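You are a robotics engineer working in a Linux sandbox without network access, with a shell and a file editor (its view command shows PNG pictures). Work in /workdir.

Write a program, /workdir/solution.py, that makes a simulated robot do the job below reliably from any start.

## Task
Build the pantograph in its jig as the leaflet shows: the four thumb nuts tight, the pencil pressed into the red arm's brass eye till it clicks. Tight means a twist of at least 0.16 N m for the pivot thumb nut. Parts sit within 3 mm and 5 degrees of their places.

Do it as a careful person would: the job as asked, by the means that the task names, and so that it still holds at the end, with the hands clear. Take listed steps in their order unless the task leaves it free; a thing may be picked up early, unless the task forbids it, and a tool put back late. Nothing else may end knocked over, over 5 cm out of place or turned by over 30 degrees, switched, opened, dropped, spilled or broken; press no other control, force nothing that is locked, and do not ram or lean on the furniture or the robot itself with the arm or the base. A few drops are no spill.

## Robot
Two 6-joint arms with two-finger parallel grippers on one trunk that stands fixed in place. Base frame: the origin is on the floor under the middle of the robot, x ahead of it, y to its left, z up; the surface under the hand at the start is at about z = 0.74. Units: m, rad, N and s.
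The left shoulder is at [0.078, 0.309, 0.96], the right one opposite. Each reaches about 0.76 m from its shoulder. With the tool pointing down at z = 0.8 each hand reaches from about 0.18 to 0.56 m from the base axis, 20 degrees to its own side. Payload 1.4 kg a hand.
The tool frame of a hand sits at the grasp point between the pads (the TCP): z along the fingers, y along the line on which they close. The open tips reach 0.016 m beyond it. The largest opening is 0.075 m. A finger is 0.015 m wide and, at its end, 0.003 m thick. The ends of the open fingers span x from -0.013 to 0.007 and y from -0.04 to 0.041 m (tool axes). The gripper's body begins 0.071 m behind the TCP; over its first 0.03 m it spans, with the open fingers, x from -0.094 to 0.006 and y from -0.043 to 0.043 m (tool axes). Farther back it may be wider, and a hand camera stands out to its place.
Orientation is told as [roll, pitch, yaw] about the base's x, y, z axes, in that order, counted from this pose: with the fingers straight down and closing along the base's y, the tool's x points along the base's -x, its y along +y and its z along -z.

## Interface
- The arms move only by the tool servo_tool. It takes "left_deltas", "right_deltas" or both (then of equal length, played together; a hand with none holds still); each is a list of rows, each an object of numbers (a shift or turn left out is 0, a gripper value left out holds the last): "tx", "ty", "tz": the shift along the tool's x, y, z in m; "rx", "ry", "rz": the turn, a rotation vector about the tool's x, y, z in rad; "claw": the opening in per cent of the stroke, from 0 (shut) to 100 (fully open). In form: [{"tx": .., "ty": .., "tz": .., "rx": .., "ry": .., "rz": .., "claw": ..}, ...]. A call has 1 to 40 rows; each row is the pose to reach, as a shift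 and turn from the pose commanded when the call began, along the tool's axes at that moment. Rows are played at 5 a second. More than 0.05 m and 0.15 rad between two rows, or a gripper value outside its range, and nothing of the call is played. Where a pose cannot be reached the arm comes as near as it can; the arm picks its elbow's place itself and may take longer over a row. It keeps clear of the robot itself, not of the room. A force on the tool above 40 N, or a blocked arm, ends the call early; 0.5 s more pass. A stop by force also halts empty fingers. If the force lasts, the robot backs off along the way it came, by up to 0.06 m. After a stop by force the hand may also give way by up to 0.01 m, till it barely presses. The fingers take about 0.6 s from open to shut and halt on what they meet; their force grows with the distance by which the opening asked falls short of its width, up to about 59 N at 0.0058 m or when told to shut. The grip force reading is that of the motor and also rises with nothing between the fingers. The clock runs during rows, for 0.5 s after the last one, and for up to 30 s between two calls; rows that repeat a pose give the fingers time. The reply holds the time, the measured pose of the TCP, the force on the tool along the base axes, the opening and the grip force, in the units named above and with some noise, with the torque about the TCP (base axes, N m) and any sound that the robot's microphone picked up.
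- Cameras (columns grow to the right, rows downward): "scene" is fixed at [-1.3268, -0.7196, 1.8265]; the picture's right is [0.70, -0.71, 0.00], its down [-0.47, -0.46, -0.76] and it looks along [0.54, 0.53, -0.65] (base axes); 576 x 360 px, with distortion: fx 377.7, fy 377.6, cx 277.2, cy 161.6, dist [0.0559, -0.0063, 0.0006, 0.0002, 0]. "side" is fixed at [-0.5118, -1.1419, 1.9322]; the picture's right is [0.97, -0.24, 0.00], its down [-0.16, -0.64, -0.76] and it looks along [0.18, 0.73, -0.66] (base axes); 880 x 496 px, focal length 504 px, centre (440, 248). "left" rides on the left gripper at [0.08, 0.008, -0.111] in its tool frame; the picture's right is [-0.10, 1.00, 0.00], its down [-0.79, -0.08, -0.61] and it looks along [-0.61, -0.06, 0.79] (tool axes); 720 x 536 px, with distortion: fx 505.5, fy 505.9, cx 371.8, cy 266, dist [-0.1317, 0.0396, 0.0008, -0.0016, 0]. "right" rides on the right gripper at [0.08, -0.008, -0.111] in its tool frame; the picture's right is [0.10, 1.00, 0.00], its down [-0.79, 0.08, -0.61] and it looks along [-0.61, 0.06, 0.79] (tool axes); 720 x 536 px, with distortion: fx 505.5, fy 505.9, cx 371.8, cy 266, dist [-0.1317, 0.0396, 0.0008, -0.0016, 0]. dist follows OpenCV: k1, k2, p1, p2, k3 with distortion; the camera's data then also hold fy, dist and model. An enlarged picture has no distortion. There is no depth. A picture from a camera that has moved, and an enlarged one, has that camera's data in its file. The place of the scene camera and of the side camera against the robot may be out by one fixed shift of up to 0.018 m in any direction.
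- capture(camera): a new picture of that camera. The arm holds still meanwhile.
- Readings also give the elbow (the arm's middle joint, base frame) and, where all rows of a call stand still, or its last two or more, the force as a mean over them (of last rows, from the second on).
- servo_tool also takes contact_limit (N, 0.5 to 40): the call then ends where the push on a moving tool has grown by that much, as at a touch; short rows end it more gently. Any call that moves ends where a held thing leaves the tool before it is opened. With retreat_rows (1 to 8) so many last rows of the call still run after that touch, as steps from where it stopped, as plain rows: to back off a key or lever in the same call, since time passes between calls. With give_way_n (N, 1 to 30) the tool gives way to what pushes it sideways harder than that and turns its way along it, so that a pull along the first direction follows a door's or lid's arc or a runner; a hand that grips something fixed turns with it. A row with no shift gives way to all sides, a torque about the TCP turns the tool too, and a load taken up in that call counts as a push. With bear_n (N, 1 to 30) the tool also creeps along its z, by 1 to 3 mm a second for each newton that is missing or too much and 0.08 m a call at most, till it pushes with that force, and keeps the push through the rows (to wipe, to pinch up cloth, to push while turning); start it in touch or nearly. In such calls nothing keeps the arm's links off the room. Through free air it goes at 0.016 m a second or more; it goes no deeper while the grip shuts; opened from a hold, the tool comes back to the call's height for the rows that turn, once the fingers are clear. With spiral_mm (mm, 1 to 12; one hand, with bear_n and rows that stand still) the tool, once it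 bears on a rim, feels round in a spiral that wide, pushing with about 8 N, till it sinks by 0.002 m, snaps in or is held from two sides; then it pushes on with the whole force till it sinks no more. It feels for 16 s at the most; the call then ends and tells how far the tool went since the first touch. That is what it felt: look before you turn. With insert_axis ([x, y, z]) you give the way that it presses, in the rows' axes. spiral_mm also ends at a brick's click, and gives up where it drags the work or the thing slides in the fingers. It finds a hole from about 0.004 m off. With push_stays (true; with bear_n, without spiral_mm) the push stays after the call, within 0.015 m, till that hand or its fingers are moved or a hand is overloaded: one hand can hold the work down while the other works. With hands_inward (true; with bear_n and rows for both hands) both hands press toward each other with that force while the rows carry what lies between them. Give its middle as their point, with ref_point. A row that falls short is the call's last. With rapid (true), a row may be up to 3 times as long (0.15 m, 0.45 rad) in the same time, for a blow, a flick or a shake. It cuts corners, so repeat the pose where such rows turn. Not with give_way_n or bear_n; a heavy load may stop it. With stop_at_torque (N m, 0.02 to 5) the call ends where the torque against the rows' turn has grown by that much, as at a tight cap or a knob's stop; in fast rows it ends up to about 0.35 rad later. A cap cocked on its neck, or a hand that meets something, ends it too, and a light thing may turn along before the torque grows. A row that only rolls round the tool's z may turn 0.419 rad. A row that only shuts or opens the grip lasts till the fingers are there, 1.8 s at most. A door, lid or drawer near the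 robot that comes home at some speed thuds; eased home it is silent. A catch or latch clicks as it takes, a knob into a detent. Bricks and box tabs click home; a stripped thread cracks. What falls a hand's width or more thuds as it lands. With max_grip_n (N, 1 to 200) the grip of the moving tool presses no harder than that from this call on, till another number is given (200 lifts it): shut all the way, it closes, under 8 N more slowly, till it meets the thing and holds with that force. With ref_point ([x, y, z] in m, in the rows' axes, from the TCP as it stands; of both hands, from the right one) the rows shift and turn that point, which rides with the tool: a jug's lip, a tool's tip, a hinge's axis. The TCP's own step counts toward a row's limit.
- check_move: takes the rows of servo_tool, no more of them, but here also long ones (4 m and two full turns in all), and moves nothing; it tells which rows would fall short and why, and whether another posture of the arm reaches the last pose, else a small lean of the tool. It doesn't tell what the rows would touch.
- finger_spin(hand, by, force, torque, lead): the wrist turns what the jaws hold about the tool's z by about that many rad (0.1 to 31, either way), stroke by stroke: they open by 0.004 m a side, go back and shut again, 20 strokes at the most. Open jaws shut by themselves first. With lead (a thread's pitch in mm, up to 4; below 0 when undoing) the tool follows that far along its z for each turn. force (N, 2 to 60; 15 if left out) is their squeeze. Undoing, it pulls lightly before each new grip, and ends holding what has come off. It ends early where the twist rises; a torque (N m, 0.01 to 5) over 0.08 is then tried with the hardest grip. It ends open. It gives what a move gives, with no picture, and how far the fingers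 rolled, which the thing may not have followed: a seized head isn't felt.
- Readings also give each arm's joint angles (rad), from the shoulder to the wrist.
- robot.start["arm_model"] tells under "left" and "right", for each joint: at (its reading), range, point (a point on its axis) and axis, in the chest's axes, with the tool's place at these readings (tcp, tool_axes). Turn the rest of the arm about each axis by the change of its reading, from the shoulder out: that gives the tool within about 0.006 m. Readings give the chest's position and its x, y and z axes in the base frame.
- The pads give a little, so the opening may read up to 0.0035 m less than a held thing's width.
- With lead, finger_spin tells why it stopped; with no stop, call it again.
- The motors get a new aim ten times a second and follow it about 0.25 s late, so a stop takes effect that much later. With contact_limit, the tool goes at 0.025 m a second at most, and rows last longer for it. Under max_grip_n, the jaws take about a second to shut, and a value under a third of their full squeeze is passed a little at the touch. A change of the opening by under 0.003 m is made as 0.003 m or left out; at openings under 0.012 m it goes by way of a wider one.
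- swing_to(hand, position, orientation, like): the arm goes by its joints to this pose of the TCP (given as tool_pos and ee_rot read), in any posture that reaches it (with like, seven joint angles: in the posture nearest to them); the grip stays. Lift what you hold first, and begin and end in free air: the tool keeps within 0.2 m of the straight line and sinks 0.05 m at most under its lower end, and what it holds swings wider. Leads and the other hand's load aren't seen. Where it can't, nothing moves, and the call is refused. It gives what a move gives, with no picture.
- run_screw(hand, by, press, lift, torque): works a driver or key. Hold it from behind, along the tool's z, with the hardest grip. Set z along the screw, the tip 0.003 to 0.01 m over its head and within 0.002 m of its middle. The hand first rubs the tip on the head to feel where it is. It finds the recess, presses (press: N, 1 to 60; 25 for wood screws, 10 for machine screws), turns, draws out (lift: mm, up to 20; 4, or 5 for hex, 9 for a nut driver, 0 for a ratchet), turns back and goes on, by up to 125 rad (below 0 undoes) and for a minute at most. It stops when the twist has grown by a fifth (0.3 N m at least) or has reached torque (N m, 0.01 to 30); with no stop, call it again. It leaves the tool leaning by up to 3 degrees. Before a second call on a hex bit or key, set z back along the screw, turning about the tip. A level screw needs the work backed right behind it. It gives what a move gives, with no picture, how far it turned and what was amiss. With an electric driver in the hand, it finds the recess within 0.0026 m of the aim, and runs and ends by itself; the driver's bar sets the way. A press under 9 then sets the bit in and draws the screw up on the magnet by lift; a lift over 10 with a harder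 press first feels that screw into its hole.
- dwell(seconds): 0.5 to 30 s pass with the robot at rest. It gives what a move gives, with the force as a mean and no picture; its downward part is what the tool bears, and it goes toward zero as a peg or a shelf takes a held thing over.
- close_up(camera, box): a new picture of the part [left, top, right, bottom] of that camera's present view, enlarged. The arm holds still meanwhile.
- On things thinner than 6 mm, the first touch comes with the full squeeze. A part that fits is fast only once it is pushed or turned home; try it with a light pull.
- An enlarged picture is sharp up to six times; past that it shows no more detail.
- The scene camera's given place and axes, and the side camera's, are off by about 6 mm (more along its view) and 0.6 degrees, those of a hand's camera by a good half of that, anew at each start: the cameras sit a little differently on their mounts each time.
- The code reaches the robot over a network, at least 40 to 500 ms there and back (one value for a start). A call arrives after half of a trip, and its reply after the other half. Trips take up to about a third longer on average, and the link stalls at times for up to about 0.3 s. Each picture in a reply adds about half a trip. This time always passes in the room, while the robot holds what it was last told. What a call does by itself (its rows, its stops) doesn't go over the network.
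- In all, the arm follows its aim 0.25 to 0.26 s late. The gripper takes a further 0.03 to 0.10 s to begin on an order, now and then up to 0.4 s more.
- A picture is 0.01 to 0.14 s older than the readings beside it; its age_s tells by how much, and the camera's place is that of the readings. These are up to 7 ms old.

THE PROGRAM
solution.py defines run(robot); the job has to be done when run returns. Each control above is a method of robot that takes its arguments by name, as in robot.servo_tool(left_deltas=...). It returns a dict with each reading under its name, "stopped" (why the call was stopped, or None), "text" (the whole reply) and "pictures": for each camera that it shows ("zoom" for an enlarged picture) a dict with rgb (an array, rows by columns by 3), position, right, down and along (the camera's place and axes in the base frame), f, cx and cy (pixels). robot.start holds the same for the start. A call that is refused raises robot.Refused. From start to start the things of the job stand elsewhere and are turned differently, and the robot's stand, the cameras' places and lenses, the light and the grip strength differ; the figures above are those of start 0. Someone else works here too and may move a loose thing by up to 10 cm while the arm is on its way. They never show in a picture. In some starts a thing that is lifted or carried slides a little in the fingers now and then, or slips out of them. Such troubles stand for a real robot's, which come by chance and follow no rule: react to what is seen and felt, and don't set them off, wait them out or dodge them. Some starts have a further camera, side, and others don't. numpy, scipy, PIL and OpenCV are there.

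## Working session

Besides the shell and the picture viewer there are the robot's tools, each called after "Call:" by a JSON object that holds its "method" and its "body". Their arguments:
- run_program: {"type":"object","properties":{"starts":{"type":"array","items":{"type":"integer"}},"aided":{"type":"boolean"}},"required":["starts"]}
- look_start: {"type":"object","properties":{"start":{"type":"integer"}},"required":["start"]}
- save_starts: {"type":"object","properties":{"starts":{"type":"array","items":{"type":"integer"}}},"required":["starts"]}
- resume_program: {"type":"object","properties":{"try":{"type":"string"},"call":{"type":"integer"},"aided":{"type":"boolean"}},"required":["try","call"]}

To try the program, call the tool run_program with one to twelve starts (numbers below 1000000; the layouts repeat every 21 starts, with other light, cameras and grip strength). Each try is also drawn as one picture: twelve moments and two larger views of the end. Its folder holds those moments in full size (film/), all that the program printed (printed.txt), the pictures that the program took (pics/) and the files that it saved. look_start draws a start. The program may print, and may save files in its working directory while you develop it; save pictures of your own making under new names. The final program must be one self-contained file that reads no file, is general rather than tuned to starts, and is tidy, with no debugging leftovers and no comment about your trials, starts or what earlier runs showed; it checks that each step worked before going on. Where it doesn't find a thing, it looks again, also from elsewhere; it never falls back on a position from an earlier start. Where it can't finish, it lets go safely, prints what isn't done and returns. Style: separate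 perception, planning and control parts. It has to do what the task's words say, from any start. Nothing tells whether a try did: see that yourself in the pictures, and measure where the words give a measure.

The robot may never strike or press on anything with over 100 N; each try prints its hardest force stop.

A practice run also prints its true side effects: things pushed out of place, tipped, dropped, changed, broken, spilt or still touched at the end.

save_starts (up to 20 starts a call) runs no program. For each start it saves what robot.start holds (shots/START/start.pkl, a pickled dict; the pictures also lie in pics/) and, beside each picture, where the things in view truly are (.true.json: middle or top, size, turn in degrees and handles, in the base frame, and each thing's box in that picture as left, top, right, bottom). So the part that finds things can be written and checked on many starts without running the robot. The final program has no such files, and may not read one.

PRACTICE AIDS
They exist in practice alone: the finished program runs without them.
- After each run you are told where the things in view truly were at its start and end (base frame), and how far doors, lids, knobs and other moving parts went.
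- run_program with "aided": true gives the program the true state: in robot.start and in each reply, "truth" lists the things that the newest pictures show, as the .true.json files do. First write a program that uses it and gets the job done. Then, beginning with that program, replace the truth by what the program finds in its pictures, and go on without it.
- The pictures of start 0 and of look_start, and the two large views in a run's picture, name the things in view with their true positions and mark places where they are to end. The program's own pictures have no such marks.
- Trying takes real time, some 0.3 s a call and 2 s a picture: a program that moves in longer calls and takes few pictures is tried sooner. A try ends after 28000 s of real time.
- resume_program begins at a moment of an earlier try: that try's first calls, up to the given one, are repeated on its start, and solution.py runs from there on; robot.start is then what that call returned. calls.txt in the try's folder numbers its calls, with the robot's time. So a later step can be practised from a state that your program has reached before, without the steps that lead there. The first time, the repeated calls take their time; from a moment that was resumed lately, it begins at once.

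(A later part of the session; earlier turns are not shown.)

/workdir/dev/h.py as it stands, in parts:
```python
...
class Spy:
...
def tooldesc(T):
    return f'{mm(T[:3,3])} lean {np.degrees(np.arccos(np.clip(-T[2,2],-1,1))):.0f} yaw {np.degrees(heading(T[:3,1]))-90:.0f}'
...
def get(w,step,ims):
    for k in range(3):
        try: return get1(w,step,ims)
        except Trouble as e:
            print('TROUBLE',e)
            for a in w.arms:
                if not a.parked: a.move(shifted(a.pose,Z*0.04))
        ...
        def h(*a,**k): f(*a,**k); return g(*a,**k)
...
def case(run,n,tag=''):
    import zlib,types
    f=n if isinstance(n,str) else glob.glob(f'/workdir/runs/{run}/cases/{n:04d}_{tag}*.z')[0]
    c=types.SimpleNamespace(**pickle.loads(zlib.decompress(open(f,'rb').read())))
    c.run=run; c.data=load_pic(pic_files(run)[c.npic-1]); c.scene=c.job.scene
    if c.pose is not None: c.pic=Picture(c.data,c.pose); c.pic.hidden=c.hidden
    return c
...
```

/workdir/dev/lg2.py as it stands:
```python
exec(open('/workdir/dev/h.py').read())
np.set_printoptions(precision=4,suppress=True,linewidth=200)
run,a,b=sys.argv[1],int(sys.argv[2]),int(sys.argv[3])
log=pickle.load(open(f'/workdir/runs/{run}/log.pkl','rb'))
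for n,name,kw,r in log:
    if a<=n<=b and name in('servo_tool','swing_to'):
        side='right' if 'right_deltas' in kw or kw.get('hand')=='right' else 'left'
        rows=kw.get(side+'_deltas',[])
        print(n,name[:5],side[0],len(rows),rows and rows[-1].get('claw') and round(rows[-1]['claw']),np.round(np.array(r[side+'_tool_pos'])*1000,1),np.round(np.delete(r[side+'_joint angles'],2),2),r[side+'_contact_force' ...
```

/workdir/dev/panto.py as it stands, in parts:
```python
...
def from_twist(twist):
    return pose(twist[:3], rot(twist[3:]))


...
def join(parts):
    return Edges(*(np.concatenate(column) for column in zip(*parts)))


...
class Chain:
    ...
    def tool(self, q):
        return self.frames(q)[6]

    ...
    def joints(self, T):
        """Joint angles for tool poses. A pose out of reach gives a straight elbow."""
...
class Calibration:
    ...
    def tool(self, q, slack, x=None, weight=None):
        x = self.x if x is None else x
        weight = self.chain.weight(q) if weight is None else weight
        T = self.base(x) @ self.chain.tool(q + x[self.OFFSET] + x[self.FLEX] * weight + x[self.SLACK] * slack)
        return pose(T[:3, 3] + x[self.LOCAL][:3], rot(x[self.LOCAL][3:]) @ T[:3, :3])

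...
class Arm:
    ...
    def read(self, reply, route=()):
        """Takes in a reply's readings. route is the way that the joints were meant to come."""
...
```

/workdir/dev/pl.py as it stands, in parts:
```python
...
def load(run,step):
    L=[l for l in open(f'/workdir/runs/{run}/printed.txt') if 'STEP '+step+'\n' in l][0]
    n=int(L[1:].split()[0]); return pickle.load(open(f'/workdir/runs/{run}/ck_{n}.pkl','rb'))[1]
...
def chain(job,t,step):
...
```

View /workdir/runs/051_start86/film.png

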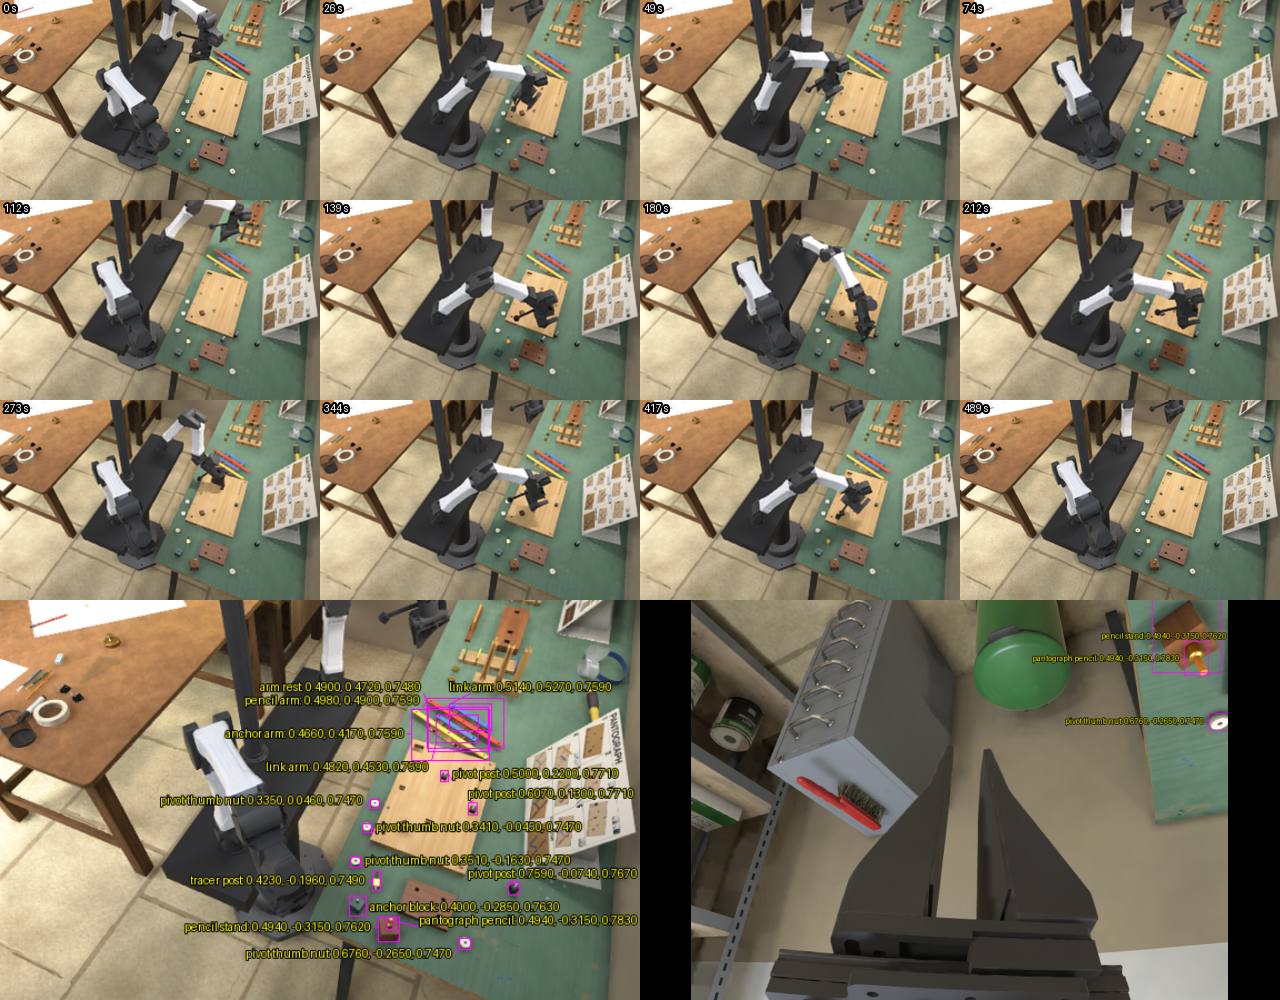

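```bash
cd /workdir; cat > /tmp/a.py <<'EOF'
exec(open('/workdir/dev/h.py').read())
np.set_printoptions(precision=3,suppress=True,linewidth=200)
log=pickle.load(open('/workdir/runs/051_start86/log.pkl','rb'))
for n,name,kw,r in log:
    if n in (149,152,153,186,187):
        print(n,name,{k:v for k,v in kw.items() if 'deltas' not in k})
        for row in kw.get('right_deltas',[])[-6:]: print('   ',np.array(list(row.values())))
        print(r['text'])
c=case('051_start86',151,'measure')
arm=c.job.arms[0]
print('q',arm.q,'aim',arm.aim,'pose',tooldesc(arm.pose),'chain',tooldesc(arm.chain.tool(arm.q)), 'aim',tooldesc(arm.chain.tool(arm.aim)))
rows=[kw for n,name,kw,r in log if n==152][0]['right_deltas']
for row in rows:
    T=arm.chain.tool(arm.aim)@from_twist(np.array(list(row.values()))[:6]); print(tooldesc(T),arm.chain.joints(T))
EOF
python /tmp/a.py
```

```text
149 servo_tool {}
    [-0.161  0.004  0.15   0.228 -0.767 -1.426  0.   ]
    [-0.147  0.004  0.178  0.244 -0.762 -1.511  0.   ]
    [-0.151  0.006  0.18   0.299 -0.803 -1.589  0.   ]
    [-0.154  0.008  0.181  0.36  -0.841 -1.666  0.   ]
    [-0.151  0.009  0.203  0.387 -0.868 -1.66   0.   ]
    [-0.151  0.009  0.203  0.387 -0.868 -1.66   0.   ]
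clock: 300.3
left_tool_pos: [0.2885, 0.457, 1.0486]
left_ee_rot: [-0.002, -0.246, 0.6]
left_contact_force: [-0.2, -1.0, -0.7]
left_ft_torque: [0.05, 0.01, 0.06]
left_opening: 0.0181
left_finger_force: 0.0
left_joint angles: [-0.602, -0.007, 0.0, 1.543, 1.358, 1.569, -0.003]
left_elbow: [0.075, 0.31, 1.224]
right_tool_pos: [0.7766, -0.0847, 0.8011]
right_ee_rot: [-1.202, -0.071, 2.075]
right_contact_force: [-2.4, 0.2, 2.4]
right_ft_torque: [0.0, 0.07, -0.05]
right_opening: 0.0
right_finger_force: 38.8
right_joint angles: [0.302, 1.496, 0.0, 0.675, -0.223, 1.356, -1.578]
right_elbow: [0.3301, -0.2159, 0.98]
right joints allow a turn about the tool's z of: [0.873, -0.349]
chest position: [-0.0, 0.0, 0.96]
chest axes: [[1.0, 0.0, 0.0], [0.0, 1.0, 0.0], [0.0, 0.0, 1.0]]
152 servo_tool {}
    [-0.004  0.009  0.004 -0.014  0.011  0.016]
    [-0.003  0.018  0.007 -0.022  0.013  0.021]
    [-0.002  0.023  0.01  -0.018  0.015  0.023]
    [-0.001  0.028  0.013 -0.014  0.017  0.025]
    [-0.001  0.028  0.013 -0.014  0.017  0.025]
clock: 302.9
left_tool_pos: [0.2886, 0.457, 1.0485]
left_ee_rot: [-0.002, -0.246, 0.6]
left_contact_force: [0.2, -0.2, -0.8]
left_ft_torque: [0.03, 0.04, 0.01]
left_opening: 0.0181
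left_finger_force: 0.1
left_joint angles: [-0.602, -0.005, 0.0, 1.543, 1.358, 1.569, -0.002]
left_elbow: [0.075, 0.31, 1.224]
right_tool_pos: [0.776, -0.0829, 0.7568]
right_ee_rot: [-1.173, -0.082, 2.074]
right_contact_force: [3.6, 1.3, -1.2]
right_ft_torque: [-0.02, -0.02, 0.01]
right_opening: 0.0
right_finger_force: 39.0
right_joint angles: [0.305, 1.676, 0.0, 0.45, -0.148, 1.358, -1.573]
right_elbow: [0.3301, -0.2149, 0.932]
right joints allow a turn about the tool's z of: [0.349, -0.349]
chest position: [-0.0, 0.0, 0.96]
chest axes: [[1.0, 0.0, 0.0], [0.0, 1.0, 0.0], [0.0, 0.0, 1.0]]
stops so far: 1
stopped in row 5 (right hand): the arm was blocked; the commanded pose is now the measured one
153 swing_to {'hand': 'right', 'position': [0.7765884756233539, -0.08265865590720818, 0.7594503862937949], 'orientation': [-1.1737065573565144, -0.08151475115791107, 2.0731977110913227], 'like': [0.3048538206730869, 1.6716261547846767, 0.0, 0.45, -0.14540845534336294, 1.357307072972155, -1.5731235291750658]}
clock: 303.7
left_tool_pos: [0.2886, 0.457, 1.0485]
left_ee_rot: [-0.002, -0.246, 0.6]
left_contact_force: [0.2, 0.3, -0.5]
left_ft_torque: [-0.01, -0.02, 0.0]
left_opening: 0.0181
left_finger_force: 0.0
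left_joint angles: [-0.602, -0.005, 0.0, 1.543, 1.358, 1.569, -0.002]
left_elbow: [0.075, 0.31, 1.224]
right_tool_pos: [0.7706, -0.0845, 0.7369]
right_ee_rot: [-1.134, -0.091, 2.07]
right_contact_force: [4.9, 0.5, -2.4]
right_ft_torque: [-0.05, 0.12, 0.0]
right_opening: 0.0
right_finger_force: 38.6
right_joint angles: [0.305, 1.716, 0.0, 0.414, -0.112, 1.356, -1.573]
right_elbow: [0.328, -0.2161, 0.922]
chest position: [-0.0, 0.0, 0.96]
chest axes: [[1.0, 0.0, 0.0], [0.0, 1.0, 0.0], [0.0, 0.0, 1.0]]
stops so far: 1
186 servo_tool {}
    [-0.002  0.009  0.005 -0.009  0.013  0.017]
    [ 0.001  0.018  0.007 -0.019  0.017  0.022]
    [ 0.003  0.024  0.009 -0.017  0.021  0.024]
    [ 0.006  0.029  0.011 -0.013  0.024  0.027]
    [ 0.006  0.029  0.011 -0.013  0.024  0.027]
clock: 372.0
left_tool_pos: [0.2885, 0.4572, 1.0486]
left_ee_rot: [-0.002, -0.246, 0.6]
left_contact_force: [-0.5, 0.0, 0.1]
left_ft_torque: [-0.01, 0.0, 0.04]
left_opening: 0.0181
left_finger_force: 0.1
left_joint angles: [-0.602, -0.005, 0.0, 1.543, 1.358, 1.569, -0.002]
left_elbow: [0.075, 0.31, 1.224]
right_tool_pos: [0.7804, -0.082, 0.7674]
right_ee_rot: [-1.232, -0.072, 2.075]
right_contact_force: [4.9, 1.5, -0.9]
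right_ft_torque: [0.03, 0.03, 0.0]
right_opening: 0.0
right_finger_force: 35.6
right_joint angles: [0.305, 1.679, 0.0, 0.459, -0.222, 1.36, -1.571]
right_elbow: [0.3291, -0.2149, 0.932]
right joints allow a turn about the tool's z of: [0.349, -0.349]
chest position: [-0.0, 0.0, 0.96]
chest axes: [[1.0, 0.0, 0.0], [0.0, 1.0, 0.0], [0.0, 0.0, 1.0]]
stops so far: 2
stopped in row 5 (right hand): the arm was blocked; the commanded pose is now the measured one
187 swing_to {'hand': 'right', 'position': [0.7815334363545192, -0.08160239875964032, 0.7715520939454739], 'orientation': [-1.2372596838674559, -0.0703437649784715, 2.074897119214643], 'like': [0.304729475226515, 1.674147832072425, 0.0, 0.45576230462423917, -0.21856655697280086, 1.359535016823177, -1.5705336699849695]}
clock: 372.8
left_tool_pos: [0.2885, 0.4572, 1.0486]
left_ee_rot: [-0.002, -0.246, 0.6]
left_contact_force: [-0.1, 0.2, 1.8]
left_ft_torque: [0.0, 0.01, 0.03]
left_opening: 0.0181
left_finger_force: 0.0
left_joint angles: [-0.602, -0.005, 0.0, 1.543, 1.358, 1.569, -0.002]
left_elbow: [0.075, 0.31, 1.224]
right_tool_pos: [0.7752, -0.0832, 0.7462]
right_ee_rot: [-1.192, -0.08, 2.072]
right_contact_force: [5.8, 2.2, -3.7]
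right_ft_torque: [0.0, 0.11, -0.01]
right_opening: 0.0
right_finger_force: 35.9
right_joint angles: [0.305, 1.719, 0.0, 0.424, -0.187, 1.36, -1.571]
right_elbow: [0.3279, -0.216, 0.9209]
chest position: [-0.0, 0.0, 0.96]
chest axes: [[1.0, 0.0, 0.0], [0.0, 1.0, 0.0], [0.0, 0.0, 1.0]]
stops so far: 2
q [ 0.299  1.496  0.677 -0.229  1.353 -1.58 ] aim [ 0.294  1.523  0.664 -0.241  1.345 -1.589] pose [ 742.6 -117.1  828.2] lean 75 yaw -245 chain [777.1 -86.4 801. ] lean 69 yaw -251 aim [776.9 -88.6 790.5] lean 69 yaw -250
[775.  -83.8 780.5] lean 68 yaw -252 [ 0.306  1.556  0.621 -0.217  1.366 -1.571]
[775.  -84.3 771.7] lean 68 yaw -253 [ 0.306  1.589  0.581 -0.202  1.368 -1.568]
[776.1 -84.5 765.6] lean 68 yaw -253 [ 0.306  1.625  0.533 -0.194  1.37  -1.565]
[777.1 -84.6 759.5] lean 68 yaw -254 [ 0.306  1.667  0.473 -0.18   1.372 -1.563]
[777.1 -84.6 759.5] lean 68 yaw -254 [ 0.306  1.667  0.473 -0.18   1.372 -1.563]
```

```bash
cd /workdir; cat > /tmp/a.py <<'EOF'
exec(open('/workdir/dev/h.py').read())
np.set_printoptions(precision=3,suppress=True,linewidth=200)
for f in sorted(glob.glob('/workdir/runs/0[45]*/log.pkl')):
    log=pickle.load(open(f,'rb')); out=[]
    for n,name,kw,r in log:
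        if name in('servo_tool','swing_to'):
            side='right' if 'right_deltas' in kw or kw.get('hand')=='right' else 'left'
            q=np.delete(r[side+'_joint angles'],2)
            if q[2]<0.485 or 'blocked' in str(r['stopped']): out.append(f"{n}{name[1]}:{q[1]:.2f}/{q[2]:.3f}{'B' if 'blocked' in str(r['stopped']) else ''}")
    if out: print(f.split('/')[-2],' '.join(out)[:400])
EOF
python /tmp/a.py; python - <<'EOF'
import pickle
s=pickle.load(open('/workdir/shots/0/start.pkl','rb'))
print(s['arm_model']['right'])
EOF
```

```text
043_start0 180e:1.30/0.464
043_start10 940e:1.15/0.476 1270e:1.11/0.726B 1274e:1.19/0.457
043_start3 549e:1.33/0.318 550e:1.24/0.414 551e:1.20/0.515B
043_start5 257e:1.39/0.403 258e:1.40/0.367 259e:1.36/0.450
043_start8 137e:1.41/0.436 930e:1.50/0.483 931e:1.50/0.461B 932e:1.50/0.435 933e:1.47/0.354 935e:1.39/0.463 938e:1.32/0.377 940e:1.41/0.410
047_start35 174e:1.20/0.468
047_start44 128e:1.06/0.400 132e:1.27/0.459 141e:1.07/0.463
047_start46 54e:1.46/0.342 55e:1.42/0.438 56e:1.40/0.459 57e:1.40/0.459 58e:1.40/0.457 59e:1.40/0.454 60e:1.40/0.456 61e:1.41/0.450 62e:1.41/0.435 120e:1.12/0.435 124e:1.06/0.483
047_start48 143e:1.14/0.428 172e:1.14/0.431 176e:0.98/0.459
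049_start62 86e:1.31/0.452 90e:1.31/0.463
049_start65 109e:1.28/0.885B 154e:1.85/0.340B 155w:1.79/0.405 177e:1.66/0.387B 178w:1.59/0.389 179e:1.46/0.452 191e:1.68/0.391B 192w:1.66/0.391 200e:1.67/0.401B 201w:1.64/0.433
049_start69 108e:1.59/0.433 109e:1.64/0.386 110e:1.61/0.401 111e:1.64/0.361 112e:1.59/0.414 113e:1.59/0.449 114e:1.60/0.428 115e:1.58/0.459
050_start77 92e:1.31/0.466 93e:1.31/0.459 94e:1.30/0.475 95e:1.31/0.461
051_start86 152e:1.68/0.450B 153w:1.72/0.414 186e:1.68/0.459B 187w:1.72/0.424 219e:1.71/0.457B 220w:1.74/0.433 237e:1.69/0.452B 238w:1.73/0.417
051_start88 1002e:1.63/0.473 1003e:1.63/0.475
{'at': [0.47159, 0.15795, 0.0, 1.70484, 1.27758, 1.55631, 0.46618], 'range': [[-2.58309, 3.01942], [-1.53589, 2.05949], [0.0, 0.0], [0.03491, 3.05433], [-1.53589, 1.53589], [0.03491, 3.10669], [-2.05949, 2.05949]], 'point': [[0.06, -0.3, -0.0409], [0.0778, -0.2909, 0.0], [0.0778, -0.2909, 0.0], [0.1148, -0.272, 0.2607], [0.3392, -0.1576, 0.2476], [0.3745, -0.1396, 0.1737], [0.3391, -0.1571, 0.1383]], 'axis': [[0.0, 0.0, 1.0], [-0.4543, 0.8908, 0.0], [0.0, 0.0, 0.0], [-0.4543, 0.8908, 0.0], [-0.4543, 0.8908, 0.0], [-0.8908, -0.4543, -0.0013], [-0.0054, 0.0134, -0.9999]], 'slides': [False, False, False, False, False, False, False], 'tcp': [0.2944, -0.1556, 0.0076], 'tool_axes': [[-1.0, -0.0055, 0.0053], [-0.0054, 0.9999, 0.0135], [-0.0054, 0.0134, -0.9999]]}
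```

```bash
cd /workdir; sed -n '/STEP tracer nut/,$p' runs/051_start88/printed.txt | cut -c1-160 | head -120; grep prepared runs/051_start88/printed.txt
```

```text
[815 1445s] STEP tracer nut
[817 1457s]   nofix
[818 1457s]  pick thumb nut 0.77 right RELAY 13.0 0.028 rough [ 719 -454  756] L53 y13 -> False 
[821 1471s]   nofix
[822 1471s]   measure thumb nut 0.85 37 [ 0.9 -1.4  0.6] [ 736.1 -451.4  740.7] yaw -0 tilt 0.9
tracer nut: the fingers closed to 0.0000 m on the thumb nut
[827 1477s] REGROUP [('right', None, 0.04)]
[ck 828 call 828 t=1479]
[828 1479s] STEP tracer nut
[830 1490s]   nofix
[831 1490s]  inspect: not seen thumb nut [ 736.  -451.5  749.9] False
[831 1490s]  drag thumb nut 0.65 right [ 799 -366  761] L64 y94 -> [ 799 -357  761] L64 y94 
[833 1498s]   nofix
[834 1498s]   measure thumb nut 0.63 73 [ 3.4 -0.9  0.7] [ 817.5 -363.7  740.7] yaw -3 tilt 2.2
[841 1509s]  drag thumb nut 0.67 right [ 800 -367  761] L64 y94 -> [ 798 -357  761] L64 y94 
[843 1515s]   nofix
[844 1515s]   measure thumb nut 0.64 75 [ 2.   0.6 -0.9] [ 816.7 -362.6  739.1] yaw 5 tilt 2.2
[850 1527s]  drag thumb nut 0.66 right [ 800 -365  761] L64 y94 -> [ 799 -346  761] L64 y95 
[852 1533s]   nofix
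[853 1533s]   measure thumb nut 0.68 73 [ 2.4 -1.   0.7] [ 817.2 -362.4  740.7] yaw 6 tilt 1.3
[860 1545s]  inspect: not seen thumb nut [ 815.2 -342.7  749.9] False
[860 1545s]  drag thumb nut 0.64 right [ 801 -365  761] L64 y94 -> [ 798 -355  761] L64 y95 
[862 1552s]   nofix
[863 1552s]   measure thumb nut 0.67 74 [ 2.4 -0.8  0.6] [ 817.8 -361.9  740.6] yaw 5 tilt 1.8
[869 1562s]  drag thumb nut 0.61 right [ 801 -365  761] L64 y94 -> [ 798 -355  761] L64 y95 
[871 1569s]   nofix
[872 1569s]   measure thumb nut 0.65 81 [ 1.8  0.4 -0.5] [ 817.2 -360.5  739.4] yaw -4 tilt 2.6
[879 1580s]  drag thumb nut 0.64 right [ 802 -363  761] L64 y94 -> [ 799 -343  761] L64 y96 
[881 1587s]   nofix
[882 1587s]   measure thumb nut 0.68 72 [ 3.3 -0.4 -0.8] [ 817.8 -359.2  739.2] yaw 5 tilt 2.5
tracer nut: the thumb nut cannot be brought to its place
[885 1592s] REGROUP [('right', None, 0.0)]
[ck 886 call 886 t=1594]
[886 1594s] STEP tracer nut
[889 1600s]  inspect: not seen thumb nut [ 813.8 -339.8  748.5] False
[889 1600s]  drag thumb nut 0.62 right [ 801 -360  761] L64 y94 -> [ 799 -350  761] L64 y95 
[891 1607s]   nofix
[892 1607s]   measure thumb nut 0.69 74 [ 2.9 -0.7  0.1] [ 818.4 -356.6  740.1] yaw 4 tilt 2.1
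[899 1619s]  drag thumb nut 0.64 right [ 801 -361  761] L64 y94 -> [ 799 -342  761] L64 y96 
[901 1625s]   nofix
[902 1625s]   measure thumb nut 0.64 74 [2.5 0.5 0.6] [ 817.7 -356.9  740.5] yaw 6 tilt 2.6
[908 1636s]  drag thumb nut 0.64 right [ 801 -357  761] L64 y94 -> [ 799 -337  761] L64 y96 
[910 1642s]   nofix
[911 1642s]   measure thumb nut 0.66 76 [ 4.7 -0.3  1.6] [ 819.6 -353.3  741.6] yaw -6 tilt 2.0
[917 1654s]  inspect: not seen thumb nut [ 817.2 -333.6  750.9] False
[917 1654s]  drag thumb nut 0.64 right [ 801 -356  761] L64 y95 -> [ 799 -346  761] L64 y95 
[919 1660s]   nofix
[920 1660s]   measure thumb nut 0.63 75 [ 2.4 -1.   0.9] [ 818.1 -353.   740.9] yaw -5 tilt 1.9
tracer nut: the thumb nut cannot be brought to its place
[929 1673s] REGROUP [('right', None, 0.0745)]
[ck 929 call 929 t=1673]
[929 1673s] STEP tracer nut
[932 1679s]  drag thumb nut 0.66 right [ 803 -355  761] L64 y95 -> [ 799 -346  761] L64 y95 
[934 1685s]   nofix
[935 1685s]   measure thumb nut 0.62 73 [ 3.5 -0.1 -0.3] [ 819.1 -350.8  739.7] yaw 6 tilt 2.9
[941 1696s]  drag thumb nut 0.62 right [ 800 -345  762] L62 y-102 -> [ 796 -364  762] L62 y-104 
[943 1703s]   nofix
[944 1703s]   measure thumb nut 0.43 85 [ 1.2  3.8 -0.2] [ 814.7 -346.8  739.8] yaw -7 tilt 0.9
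tracer nut: the thumb nut is not where it was
[944 1703s] REGROUP [('right', None, 0.0)]
[ck 945 call 945 t=1706]
[945 1706s] STEP tracer nut
[948 1712s]  drag thumb nut 0.64 right [ 802 -355  761] L64 y95 -> [ 798 -335  761] L64 y96 
[950 1718s]   nofix
[951 1718s]   measure thumb nut 0.67 73 [ 3.7 -1.1 -0.4] [ 817.6 -351.7  739.7] yaw 5 tilt 2.2
[957 1730s]  inspect: not seen thumb nut [ 813.5 -332.3  748.9] False
[957 1730s]  drag thumb nut 0.66 right [ 801 -353  761] L64 y95 -> [ 799 -333  761] L64 y96 
[959 1737s]   nofix
[960 1737s]   measure thumb nut 0.69 77 [ 2.6 -1.5  0.1] [ 817.4 -350.4  740. ] yaw 4 tilt 1.9
[967 1750s]   nofix
[968 1750s]  inspect: not seen thumb nut [ 814.9 -330.8  749.3] False
tracer nut: the thumb nut cannot be brought to its place
[968 1750s] REGROUP [('right', None, 0.0749)]
[ck 968 call 968 t=1750]
[968 1750s] STEP tracer nut
[970 1756s]   nofix
[971 1756s]  drag thumb nut 0.62 right [ 801 -349  761] L64 y95 -> [ 799 -330  761] L64 y97 
[973 1763s]   nofix
[974 1763s]   measure thumb nut 0.68 75 [ 3.9 -3.6  0.2] [ 819.1 -348.8  740.2] yaw 4 tilt 2.5
[980 1774s]  inspect: not seen thumb nut [ 816.5 -329.3  749.5] False
[980 1774s]  drag thumb nut 0.65 right [ 802 -350  761] L64 y95 -> [ 798 -330  761] L64 y97 
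[982 1781s]   nofix
[983 1781s]   measure thumb nut 0.64 65 [ 2.4 -0.6  0.1] [ 818.9 -346.2  740.1] yaw -4 tilt 2.4
[989 1792s]  inspect: not seen thumb nut [ 814.6 -326.9  749.4] False
[989 1792s]  drag thumb nut 0.65 right [ 801 -350  761] L64 y95 -> [ 799 -331  761] L64 y97 
[991 1799s]   nofix
[992 1799s]   measure thumb nut 0.64 75 [ 2.2  0.1 -0.1] [ 817.7 -345.8  739.9] yaw 5 tilt 2.0
[998 1811s]  drag thumb nut 0.61 right [ 801 -345  761] L64 y95 -> [ 799 -336  761] L64 y96 
[1000 1818s]   nofix
[1001 1818s]   measure thumb nut 0.66 74 [ 2.3 -4.7 -0. ] [ 818.1 -345.8  740. ] yaw 4 tilt 2.0
[1008 1830s]  drag thumb nut 0.65 right [ 802 -345  761] L64 y95 -> [ 798 -336  761] L64 y96 
[1010 1837s]   nofix
[1011 1837s]   measure thumb nut 0.65 71 [ 3.5 -0.6 -0. ] [ 817.9 -341.5  740. ] yaw 6 tilt 2.2
[1017 1849s]   nofix
[1018 1849s]  drag thumb nut 0.64 right [ 802 -345  761] L64 y95 -> [ 799 -335  761] L64 y96 
[1020 1856s]   nofix
[1021 1856s]   measure thumb nut 0.69 73 [ 3.1 -0.1 -0.2] [ 817.5 -340.5  739.8] yaw 6 tilt 2.4
tracer nut: the thumb nut cannot be brought to its place
                                                                                                                                                                
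[35 67s] prepared [445.8 -27.2 760. ] yaw -0 tilt 0.0 [('pencil i', np.float64(0.76), 43, -42), ('thumb nu', np.float64(0.73), 49, -34), ('post hol', np.float64(0.54), 62, -36), ('tracer p', np.float64(0.78), 75, -24), ('pivot po', np.float64(0.79), 58, -27), ('pivot po', np.float64(0.74), 72, -40), ('thumb nu', np.float64(0.76), 45, -48), ('thumb nu', np.float64(0.7), 74, -45), ('anchor b', np.float64(0.78), 81, -28), ('pivot po', np.float64(0.82), 46, -28), ('thumb nu', np.float64(0.74), 38, -7), ('anchor a', 0.59, 57, 25), ('link arm', 0.7, 57, 37), ('link arm', 0.7, 57, 29), ('pencil a', 0.57, 57, 33)]
```

```bash
cd /workdir; cat dev/mp.py; python dev/lg2.py 051_start88 815 842 | cut -c1-200; ls runs/051_start88/cases | awk -F_ '$1>=816 && $1<=845'
```

```text
exec(open('/workdir/dev/h.py').read())
# mp.py cols width run:callnumber,...   raw pictures by call number
cols,w=int(sys.argv[1]),int(sys.argv[2]); ims=[]
for a in sys.argv[3:]:
    run,ns=a.split(':')
    if '_' not in run: run=sorted(glob.glob(f'/workdir/runs/*_start{run}'))[-1].split('/')[-1]
    calls=[n for n,name,kw,r in pickle.load(open(f'/workdir/runs/{run}/log.pkl','rb')) if name in('capture','close_up')]
    fs=pic_files(run)
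    for n in ns.split(','):
        k=max(i for i,c in enumerate(calls) if c<=int(n))
        im=cv2.imread(fs[k])[::-1,::-1]; im=cv2.resize(im,(w,w*536//720),interpolation=cv2.INTER_AREA); cv2.putText(im,f'{run[4:]} {calls[k]}',(5,20),0,0.6,(255,0,255),2); ims.append(im)
while len(ims)%cols: ims.append(ims[0]*0)
cv2.imwrite('/workdir/m1.png',np.vstack([np.hstack(ims[i:i+cols]) for i in range(0,len(ims),cols)]))
816 servo r 16 100 [ 576.  -442.7  922.2] [-0.27  0.96  0.66  1.13  1.5  -0.23] [-6.5, 1.3, -2.2] 0.0751 
819 servo r 10 53 [ 722.9 -448.   809.3] [-0.3   1.3   0.67  0.29  1.16 -0.38] [-1.4, 0.6, 1.5] 0.04 
820 servo r 4 None [ 717.5 -442.9  773.9] [-0.29  1.36  0.68  0.26  1.16 -0.38] [-3.1, 1.4, 1.1] 0.04 
823 servo r 1 None [ 719.9 -447.9  777.3] [-0.3   1.35  0.68  0.24  1.16 -0.38] [0.2, 1.3, 0.8] 0.04 
824 servo r 3 None [ 720.5 -447.5  758.6] [-0.3   1.37  0.74  0.13  1.16 -0.37] [2.0, 0.1, 2.3] 0.04 
825 servo r 5 None [ 721.5 -447.4  759.6] [-0.3   1.37  0.75  0.12  1.16 -0.37] [-1.2, 0.7, 1.3] 0.04 
826 servo r 1 0.0 [ 720.6 -447.5  758.6] [-0.3   1.37  0.75  0.13  1.16 -0.37] [-1.1, 1.2, 1.6] 0.0 
827 servo r 3 53 [ 721.  -447.3  759.3] [-0.3   1.37  0.75  0.13  1.16 -0.37] [3.1, -0.2, -0.3] 0.04 
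828 servo r 8 69 [ 719.3 -444.4  800.9] [-0.29  1.28  0.76  0.22  1.16 -0.37] [-1.3, 1.3, -2.5] 0.052 
829 servo r 11 100 [ 575.8 -415.2  923.3] [-0.21  0.88  0.81  1.05  1.58 -0.04] [5.1, -2.2, 1.1] 0.0751 
832 servo r 23 0.0 [ 796.8 -353.7  776.2] [-0.04  1.52  0.65 -0.12  1.48 -1.65] [-7.1, 0.0, 1.8] 0.0 
835 servo r 3 None [ 807.4 -360.1  776.5] [-0.04  1.62  0.49 -0.13  1.48 -1.66] [-6.9, 0.3, 2.4] 0.0 
836 servo r 1 None [ 804.  -358.1  767.6] [-0.04  1.62  0.51 -0.13  1.47 -1.66] [0.8, 0.1, 0.4] 0.0 
837 servo r 8 None [ 804.7 -347.4  768.5] [-0.02  1.62  0.53 -0.17  1.49 -1.66] [7.7, -0.6, -3.3] 0.0 
838 servo r 5 None [ 804.6 -350.   813.8] [-0.03  1.46  0.68 -0.16  1.49 -1.66] [7.4, 0.7, -2.7] 0.0 
839 servo r 19 100 [ 631.1 -400.5  887.2] [-0.21  0.94  0.88  0.76  1.34 -0.41] [6.9, -0.8, 0.4] 0.0745 
842 servo r 19 0.0 [ 799.1 -353.9  778.7] [-0.04  1.54  0.61 -0.1   1.48 -1.66] [-7.1, 0.2, 1.5] 0.0 
0818_search.z
0822_measure.z
0831_search.z
0834_measure.z
0841_search.z
0844_measure.z
```

```bash
cd /workdir; python dev/mp.py 3 520 051_start88:817,821,822,830,833,834
```

```text
(no output)
```

View /workdir/m1.png

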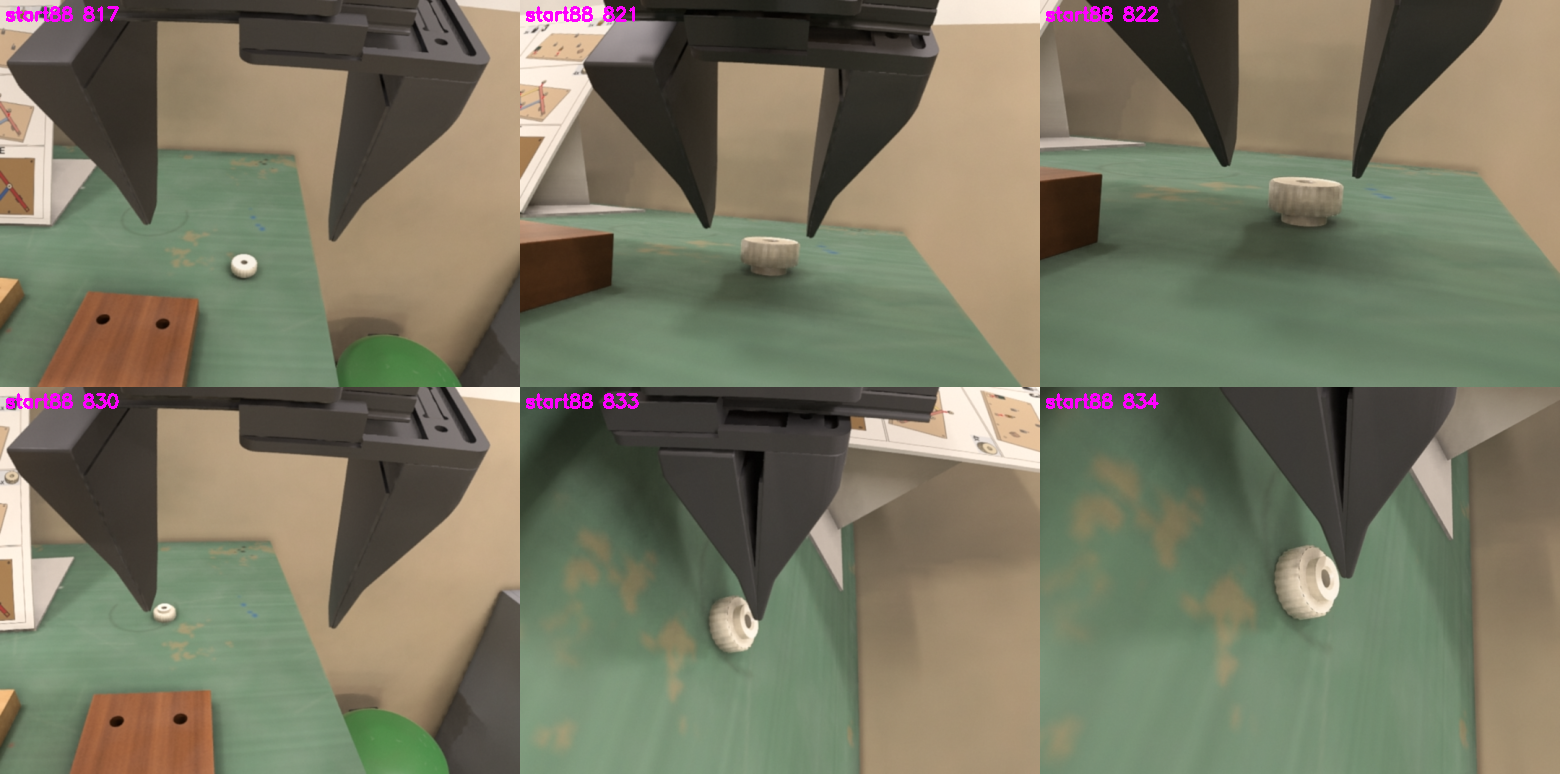

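```bash
cd /workdir; cat > /tmp/a.py <<'EOF'
exec(open('/workdir/dev/h.py').read())
np.set_printoptions(precision=3,suppress=True,linewidth=200)
for f in sorted(glob.glob('/workdir/runs/0[45]*/log.pkl')):
    log=pickle.load(open(f,'rb')); out=[]
    for n,name,kw,r in log:
        if name in('servo_tool','swing_to'):
            side='right' if 'right_deltas' in kw or kw.get('hand')=='right' else 'left'
            q=np.delete(r[side+'_joint angles'],2)
            if q[1]>1.6: out.append(f"{n}{name[1]}:{q[1]:.2f}/{q[2]:.2f}/{q[3]:.2f}{'B' if 'blocked' in str(r['stopped']) else ''}")
    if out: print(f.split('/')[-2],' '.join(out)[:600])
EOF
python /tmp/a.py; grep -h -A3 " drag " runs/0[45]*/printed.txt | grep -v nofix | cut -c1-130 | grep -c drag;  grep " drag " runs/0[45]*/printed.txt | grep -v start88 | cut -c1-150; grep " rough " runs/0[45]*/printed.txt | cut -c1-150
```

```text
049_start65 154e:1.85/0.34/-0.10B 155w:1.79/0.41/-0.25 177e:1.66/0.39/0.44B 191e:1.68/0.39/0.27B 192w:1.66/0.39/0.20 200e:1.67/0.40/0.21B 201w:1.64/0.43/0.14
049_start69 109e:1.64/0.39/0.27 110e:1.61/0.40/0.20 111e:1.64/0.36/0.23
051_start86 152e:1.68/0.45/-0.15B 153w:1.72/0.41/-0.11 186e:1.68/0.46/-0.22B 187w:1.72/0.42/-0.19 219e:1.71/0.46/-0.18B 220w:1.74/0.43/-0.16 237e:1.69/0.45/-0.26B 238w:1.73/0.42/-0.23
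051_start88 835e:1.62/0.49/-0.13 836e:1.62/0.51/-0.13 837e:1.62/0.53/-0.17 845e:1.61/0.52/-0.13 846e:1.61/0.54/-0.14 854e:1.62/0.50/-0.14 855e:1.62/0.52/-0.14 856e:1.63/0.50/-0.14 864e:1.63/0.49/-0.12 865e:1.62/0.52/-0.15 873e:1.61/0.52/-0.13 874e:1.61/0.52/-0.14 875e:1.62/0.51/-0.15 883e:1.62/0.51/-0.12 884e:1.62/0.53/-0.17 895e:1.62/0.53/-0.14 903e:1.61/0.52/-0.14 904e:1.62/0.53/-0.16 912e:1.60/0.53/-0.14 913e:1.63/0.51/-0.13 925e:1.61/0.54/-0.16 936e:1.63/0.49/-0.12 937e:1.63/0.51/-0.15 952e:1.61/0.51/-0.13 953e:1.63/0.52/-0.15 961e:1.60/0.53/-0.14 964e:1.61/0.55/-0.17 975e:1.61/0.51/-0.14 976e:1.63/0.
65
runs/041_start1/printed.txt:[1016 2006s]  drag pencil left [440 151 799] L35 y19 [-15.1  47.7  -0. ]
runs/041_start1/printed.txt:[1082 2139s]  drag pencil left [433 145 800] L20 y55 [-15.2  47.6  -0. ]
runs/043_start10/printed.txt:[317 551s]  drag tracer post left [689  46 770] L52 y10 [-13.8  48.1  -0. ]
runs/043_start10/printed.txt:[332 586s]  drag tracer post left [689  45 770] L52 y10 [-13.7  48.1  -0. ]
runs/043_start10/printed.txt:[344 608s]  drag tracer post left [689  45 770] L52 y10 [-13.7  48.1  -0. ]
runs/043_start10/printed.txt:[355 629s]  drag tracer post left [689  45 770] L52 y10 [-13.7  48.1  -0. ]
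runs/043_start10/printed.txt:[367 651s]  drag tracer post left [689  45 770] L52 y10 [-13.7  48.1  -0. ]
runs/043_start10/printed.txt:[378 672s]  drag tracer post left [689  45 770] L52 y10 [-13.7  48.1  -0. ]
runs/043_start10/printed.txt:[391 696s]  drag tracer post left [689  45 770] L52 y10 [-13.7  48.1  -0. ]
runs/043_start10/printed.txt:[403 718s]  drag tracer post left [689  45 770] L52 y10 [-13.7  48.1  -0. ]
runs/043_start10/printed.txt:[418 744s]  drag tracer post left [683  38 769] L45 y68 [-13.7  48.1  -0. ]
runs/043_start10/printed.txt:[431 770s]  drag tracer post left [675  51 771] L45 y-72 [ 0.4 50.  -0. ]
runs/043_start10/printed.txt:[443 793s]  drag tracer post left [674  52 771] L45 y-72 [ 0.3 50.  -0. ]
runs/043_start10/printed.txt:[451 809s]  drag tracer post left [674  52 771] L35 y83 [-14.5  47.9  -0. ]
runs/043_start2/printed.txt:[179 358s]  drag pivot post right [721 -99 801] L67 y-88 [-41.6 -27.7  -0. ]
runs/043_start4/printed.txt:[141 253s]  drag anchor block right [ 800 -268  792] L67 y-102 [-47.2 -16.5  -0. ]
runs/043_start4/printed.txt:[181 326s]  drag tracer post right [ 744 -240  770] L52 y-41 [-38.5 -31.9  -0. ]
runs/043_start4/printed.txt:[193 350s]  drag tracer post right [ 746 -240  770] L52 y-27 [-46.1 -19.2  -0. ]
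runs/043_start4/printed.txt:[205 374s]  drag tracer post right [ 744 -231  770] L52 y52 [-46.2 -19.2  -0. ]
runs/043_start4/printed.txt:[218 402s]  drag tracer post right [ 744 -231  770] L52 y52 [-46.2 -19.2  -0. ]
runs/043_start4/printed.txt:[230 429s]  drag tracer post right [ 744 -231  770] L52 y52 [-46.2 -19.2  -0. ]
runs/043_start4/printed.txt:[243 456s]  drag tracer post right [ 744 -231  770] L52 y52 [-46.2 -19.2  -0. ]
runs/043_start4/printed.txt:[253 481s]  drag tracer post right [ 744 -231  770] L52 y52 [-46.2 -19.2  -0. ]
runs/043_start4/printed.txt:[263 505s]  drag tracer post right [ 744 -231  770] L52 y52 [-46.2 -19.2  -0. ]
runs/043_start4/printed.txt:[278 533s]  drag tracer post right [ 745 -239  770] L52 y-41 [-46.2 -19.2  -0. ]
runs/043_start4/printed.txt:[286 551s]  drag tracer post right [ 743 -238  769] L45 y95 [-46.2 -19.2  -0. ]
runs/043_start4/printed.txt:[300 586s]  drag tracer post right [ 727 -238  769] L45 y96 [-38.3 -32.1  -0. ]
runs/043_start4/printed.txt:[316 626s]  drag tracer post right [ 725 -239  769] L45 y96 [-38.4 -32.1  -0. ]
runs/043_start8/printed.txt:[893 1670s]  drag thumb nut right [ 752 -293  767] L45 y51 [-41.4  28.1  -0. ]
runs/049_start65/printed.txt:[150 265s]  drag pivot post 0.73 right [ 739 -108  799] L76 y115 -> [ 671 -128  799] L76 y115 
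runs/049_start65/printed.txt:[159 290s]  drag pivot post 0.81 right [726 -98 764] L70 y-82 -> [ 722 -127  764] L70 y-84 lying
runs/049_start65/printed.txt:[187 350s]  drag pivot post 0.78 right [ 720 -128  766] L56 y114 -> [ 611 -119  766] L56 y117 lying
runs/049_start65/printed.txt:[196 376s]  drag pivot post 0.81 right [ 717 -127  767] L56 y114 -> [ 649 -116  767] L56 y116 lying
runs/049_start67/printed.txt:[132 241s]  drag anchor block 0.74 right [ 800 -267  792] L68 y-96 -> [ 740 -274  792] L68 y-97 
runs/049_start69/printed.txt:[104 185s]  drag pivot post 0.64 right [716 -24 767] L54 y-76 -> [ 698 -160  767] L54 y-87 lying
runs/049_start69/printed.txt:[120 227s]  drag pivot post 0.55 right [703 -73 768] L50 y-79 -> [ 713 -211  768] L50 y-91 lying
runs/051_start86/printed.txt:[148 288s]  drag pivot post 0.66 right [ 740 -116  799] L74 y114 -> [ 668 -150  799] L74 y113 
runs/051_start86/printed.txt:[166 324s]  drag pivot post 0.74 right [ 737 -107  799] L76 y-83 -> [ 665 -141  799] L76 y-84 
runs/051_start86/printed.txt:[182 357s]  drag pivot post 0.69 right [ 740 -117  799] L76 y114 -> [ 668 -151  799] L76 y113 
runs/051_start86/printed.txt:[200 394s]  drag pivot post 0.72 right [ 738 -107  799] L76 y-83 -> [ 657 -146  799] L76 y-84 
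runs/051_start86/printed.txt:[215 427s]  drag pivot post 0.7 right [ 740 -117  799] L76 y114 -> [ 668 -151  799] L76 y113 
runs/051_start86/printed.txt:[233 463s]  drag pivot post 0.7 right [ 733 -116  799] L78 y97 -> [ 651 -154  799] L78 y95 
runs/051_start90/printed.txt:[90 161s]  drag pivot post 0.71 right [728 -19 766] L56 y-76 -> [ 710 -156  766] L56 y-86 lying
runs/051_start90/printed.txt:[100 199s]  drag pivot post 0.5 right [723 -48 767] L54 y-78 -> [ 725 -206  767] L54 y-91 lying
runs/043_start10/printed.txt:[469 847s]  pick tracer post 0.53 left RELAY 13.2 0.045 rough [665  91 757] L44 y9 -> [411  97 777] L46 y31
runs/043_start10/printed.txt:[478 866s]  pick tracer post 0.53 left RELAY 13.8 0.059 rough [665  94 757] L39 y-22 -> [410  99 777] L41 y1
runs/043_start4/printed.txt:[332 666s]  pick tracer post 0.58 right RELAY 16.1 0.059 rough [ 709 -232  757] L48 y-21 -> [ 466 -103  777] L46 y-0
runs/043_start4/printed.txt:[341 686s]  pick tracer post 0.51 right RELAY 17.9 0.059 rough [ 709 -232  757] L48 y-19 -> [ 466 -103  777] L46 y-0
runs/043_start5/printed.txt:[420 797s]  pick tracer post 0.38 left RELAY 16.8 0.045 rough [419 227 760] L55 y-11 -> [371 121 777] L20 y30
runs/043_start7/printed.txt:[193 346s]  pick tracer post 0.78 right RELAY 12.0 0.059 rough [ 721 -347  757] L42 y-10 -> [ 551 -168  777] L41 y-26
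runs/047_start37/printed.txt:[935 1954s]  pick thumb nut 0.34 right RELAY 11.8 0.028 rough [ 680 -187  755] L44 y28 -> False 
runs/047_start39/printed.txt:[198 393s]  pick tracer post 0.73 right RELAY 11.5 0.028 rough [ 611 -166  762] L35 y66 -> False lying
runs/047_start40/printed.txt:[211 493s]  pick tracer post 0.78 right RELAY 11.0 0.02 rough [ 414 -284  759] L20 y3 -> False lying
runs/047_start46/printed.txt:[127 242s]  pick tracer post 0.77 right RELAY 12.9 0.032 rough [ 739 -232  759] L56 y14 -> False lying
runs/049_start60/printed.txt:[178 389s]  pick tracer post 0.68 right RELAY 11.5 0.024 rough [ 597 -161  765] L35 y23 -> False lying
runs/049_start61/printed.txt:[111 246s]  pick pivot post 0.62 right RELAY 11.1 0.02 rough [ 498 -288  759] L20 y52 -> False lying
runs/049_start61/printed.txt:[212 493s]  pick tracer post 0.8 right RELAY 11.0 0.02 rough [ 423 -286  765] L20 y2 -> False lying
runs/049_start65/printed.txt:[168 316s]  pick pivot post 0.79 right RELAY 15.6 0.008 rough [ 685 -129  755] L56 y-2 -> False lying
runs/049_start67/printed.txt:[171 320s]  pick tracer post 0.71 right RELAY 12.9 0.032 rough [ 740 -237  760] L56 y14 -> False lying
runs/049_start69/printed.txt:[130 274s]  pick pivot post 0.49 right RELAY 13.9 0.032 rough [ 707 -132  764] L50 y23 -> False lying
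runs/050_start70/printed.txt:[138 260s]  pick tracer post 0.8 right RELAY 11.5 0.024 rough [ 713 -340  760] L44 y14 -> False lying
runs/050_start71/printed.txt:[92 187s]  pick pivot post 0.75 left RELAY 12.2 0.008 rough [741 110 798] L62 y-16 -> False 
runs/050_start71/printed.txt:[783 1673s]  pick thumb nut 0.79 right RELAY 13.0 0.028 rough [ 749 -298  759] L56 y26 -> False 
runs/050_start73/printed.txt:[220 383s]  pick tracer post 0.73 left RELAY 12.9 0.024 rough [673  43 764] L50 y-40 -> False lying
runs/050_start73/printed.txt:[236 438s]  pick tracer post 0.72 left RELAY 12.9 0.032 rough [676  37 763] L50 y-14 -> False lying
runs/050_start73/printed.txt:[252 490s]  pick tracer post 0.77 left RELAY 14.1 0.032 rough [675  37 762] L47 y2 -> False lying
runs/050_start73/printed.txt:[268 547s]  pick tracer post 0.74 left RELAY 14.0 0.028 rough [674  44 762] L47 y-56 -> False lying
runs/050_start81/printed.txt:[213 425s]  pick tracer post 0.76 right RELAY 11.5 0.028 rough [ 602 -160  762] L35 y66 -> False lying
runs/050_start81/printed.txt:[922 1749s]  pick thumb nut 0.56 right RELAY 12.5 0.028 rough [493 -58 779] L35 y82 -> False 
runs/050_start81/printed.txt:[951 1852s]  pick thumb nut 0.41 left RELAY 13.8 0.028 rough [494 -36 790] L20 y-55 -> False 
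runs/050_start81/printed.txt:[966 1959s]  pick thumb nut 0.26 left RELAY 14.6 0.028 rough [494 -33 792] L20 y-37 -> False 
runs/050_start81/printed.txt:[976 2032s]  pick thumb nut 0.55 left RELAY 15.2 0.028 rough [490 -43 783] L20 y-56 -> False 
runs/051_start82/printed.txt:[112 224s]  pick pivot post 0.58 right RELAY 11.2 0.02 rough [ 495 -290  757] L20 y34 -> False lying
runs/051_start82/printed.txt:[127 302s]  pick pivot post 0.6 right RELAY 11.5 0.02 rough [ 491 -293  761] L35 y52 -> False lying
runs/051_start88/printed.txt:[157 266s]  pick tracer post 0.71 right RELAY 13.0 0.032 rough [ 741 -240  759] L56 y14 -> False lying
runs/051_start88/printed.txt:[818 1457s]  pick thumb nut 0.77 right RELAY 13.0 0.028 rough [ 719 -454  756] L53 y13 -> False 
runs/051_start90/printed.txt:[111 246s]  pick pivot post 0.75 right RELAY 12.8 0.032 rough [ 729 -190  763] L53 y9 -> False lying
runs/051_start90/printed.txt:[132 302s]  pick pivot post 0.71 right RELAY 13.3 0.024 rough [ 713 -184  761] L47 y-24 -> False lying
runs/051_start91/printed.txt:[146 267s]  pick tracer post 0.76 right RELAY 11.5 0.024 rough [ 704 -348  762] L44 y22 -> False lying
runs/051_start92/printed.txt:[94 182s]  pick pivot post 0.68 left RELAY 12.2 0.008 rough [741 105 798] L62 y-16 -> False 
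runs/051_start92/printed.txt:[726 1514s]  pick thumb nut 0.8 right RELAY 13.0 0.028 rough [ 746 -302  759] L56 y26 -> False 
runs/051_start93/printed.txt:[719 1379s]  pick thumb nut 0.79 right RELAY 13.6 0.028 rough [ 532 -274  762] L20 y54 -> False 
runs/051_start93/printed.txt:[729 1431s]  pick thumb nut 0.79 right RELAY 17.3 0.028 rough [ 531 -285  762] L20 y53 -> False 
```

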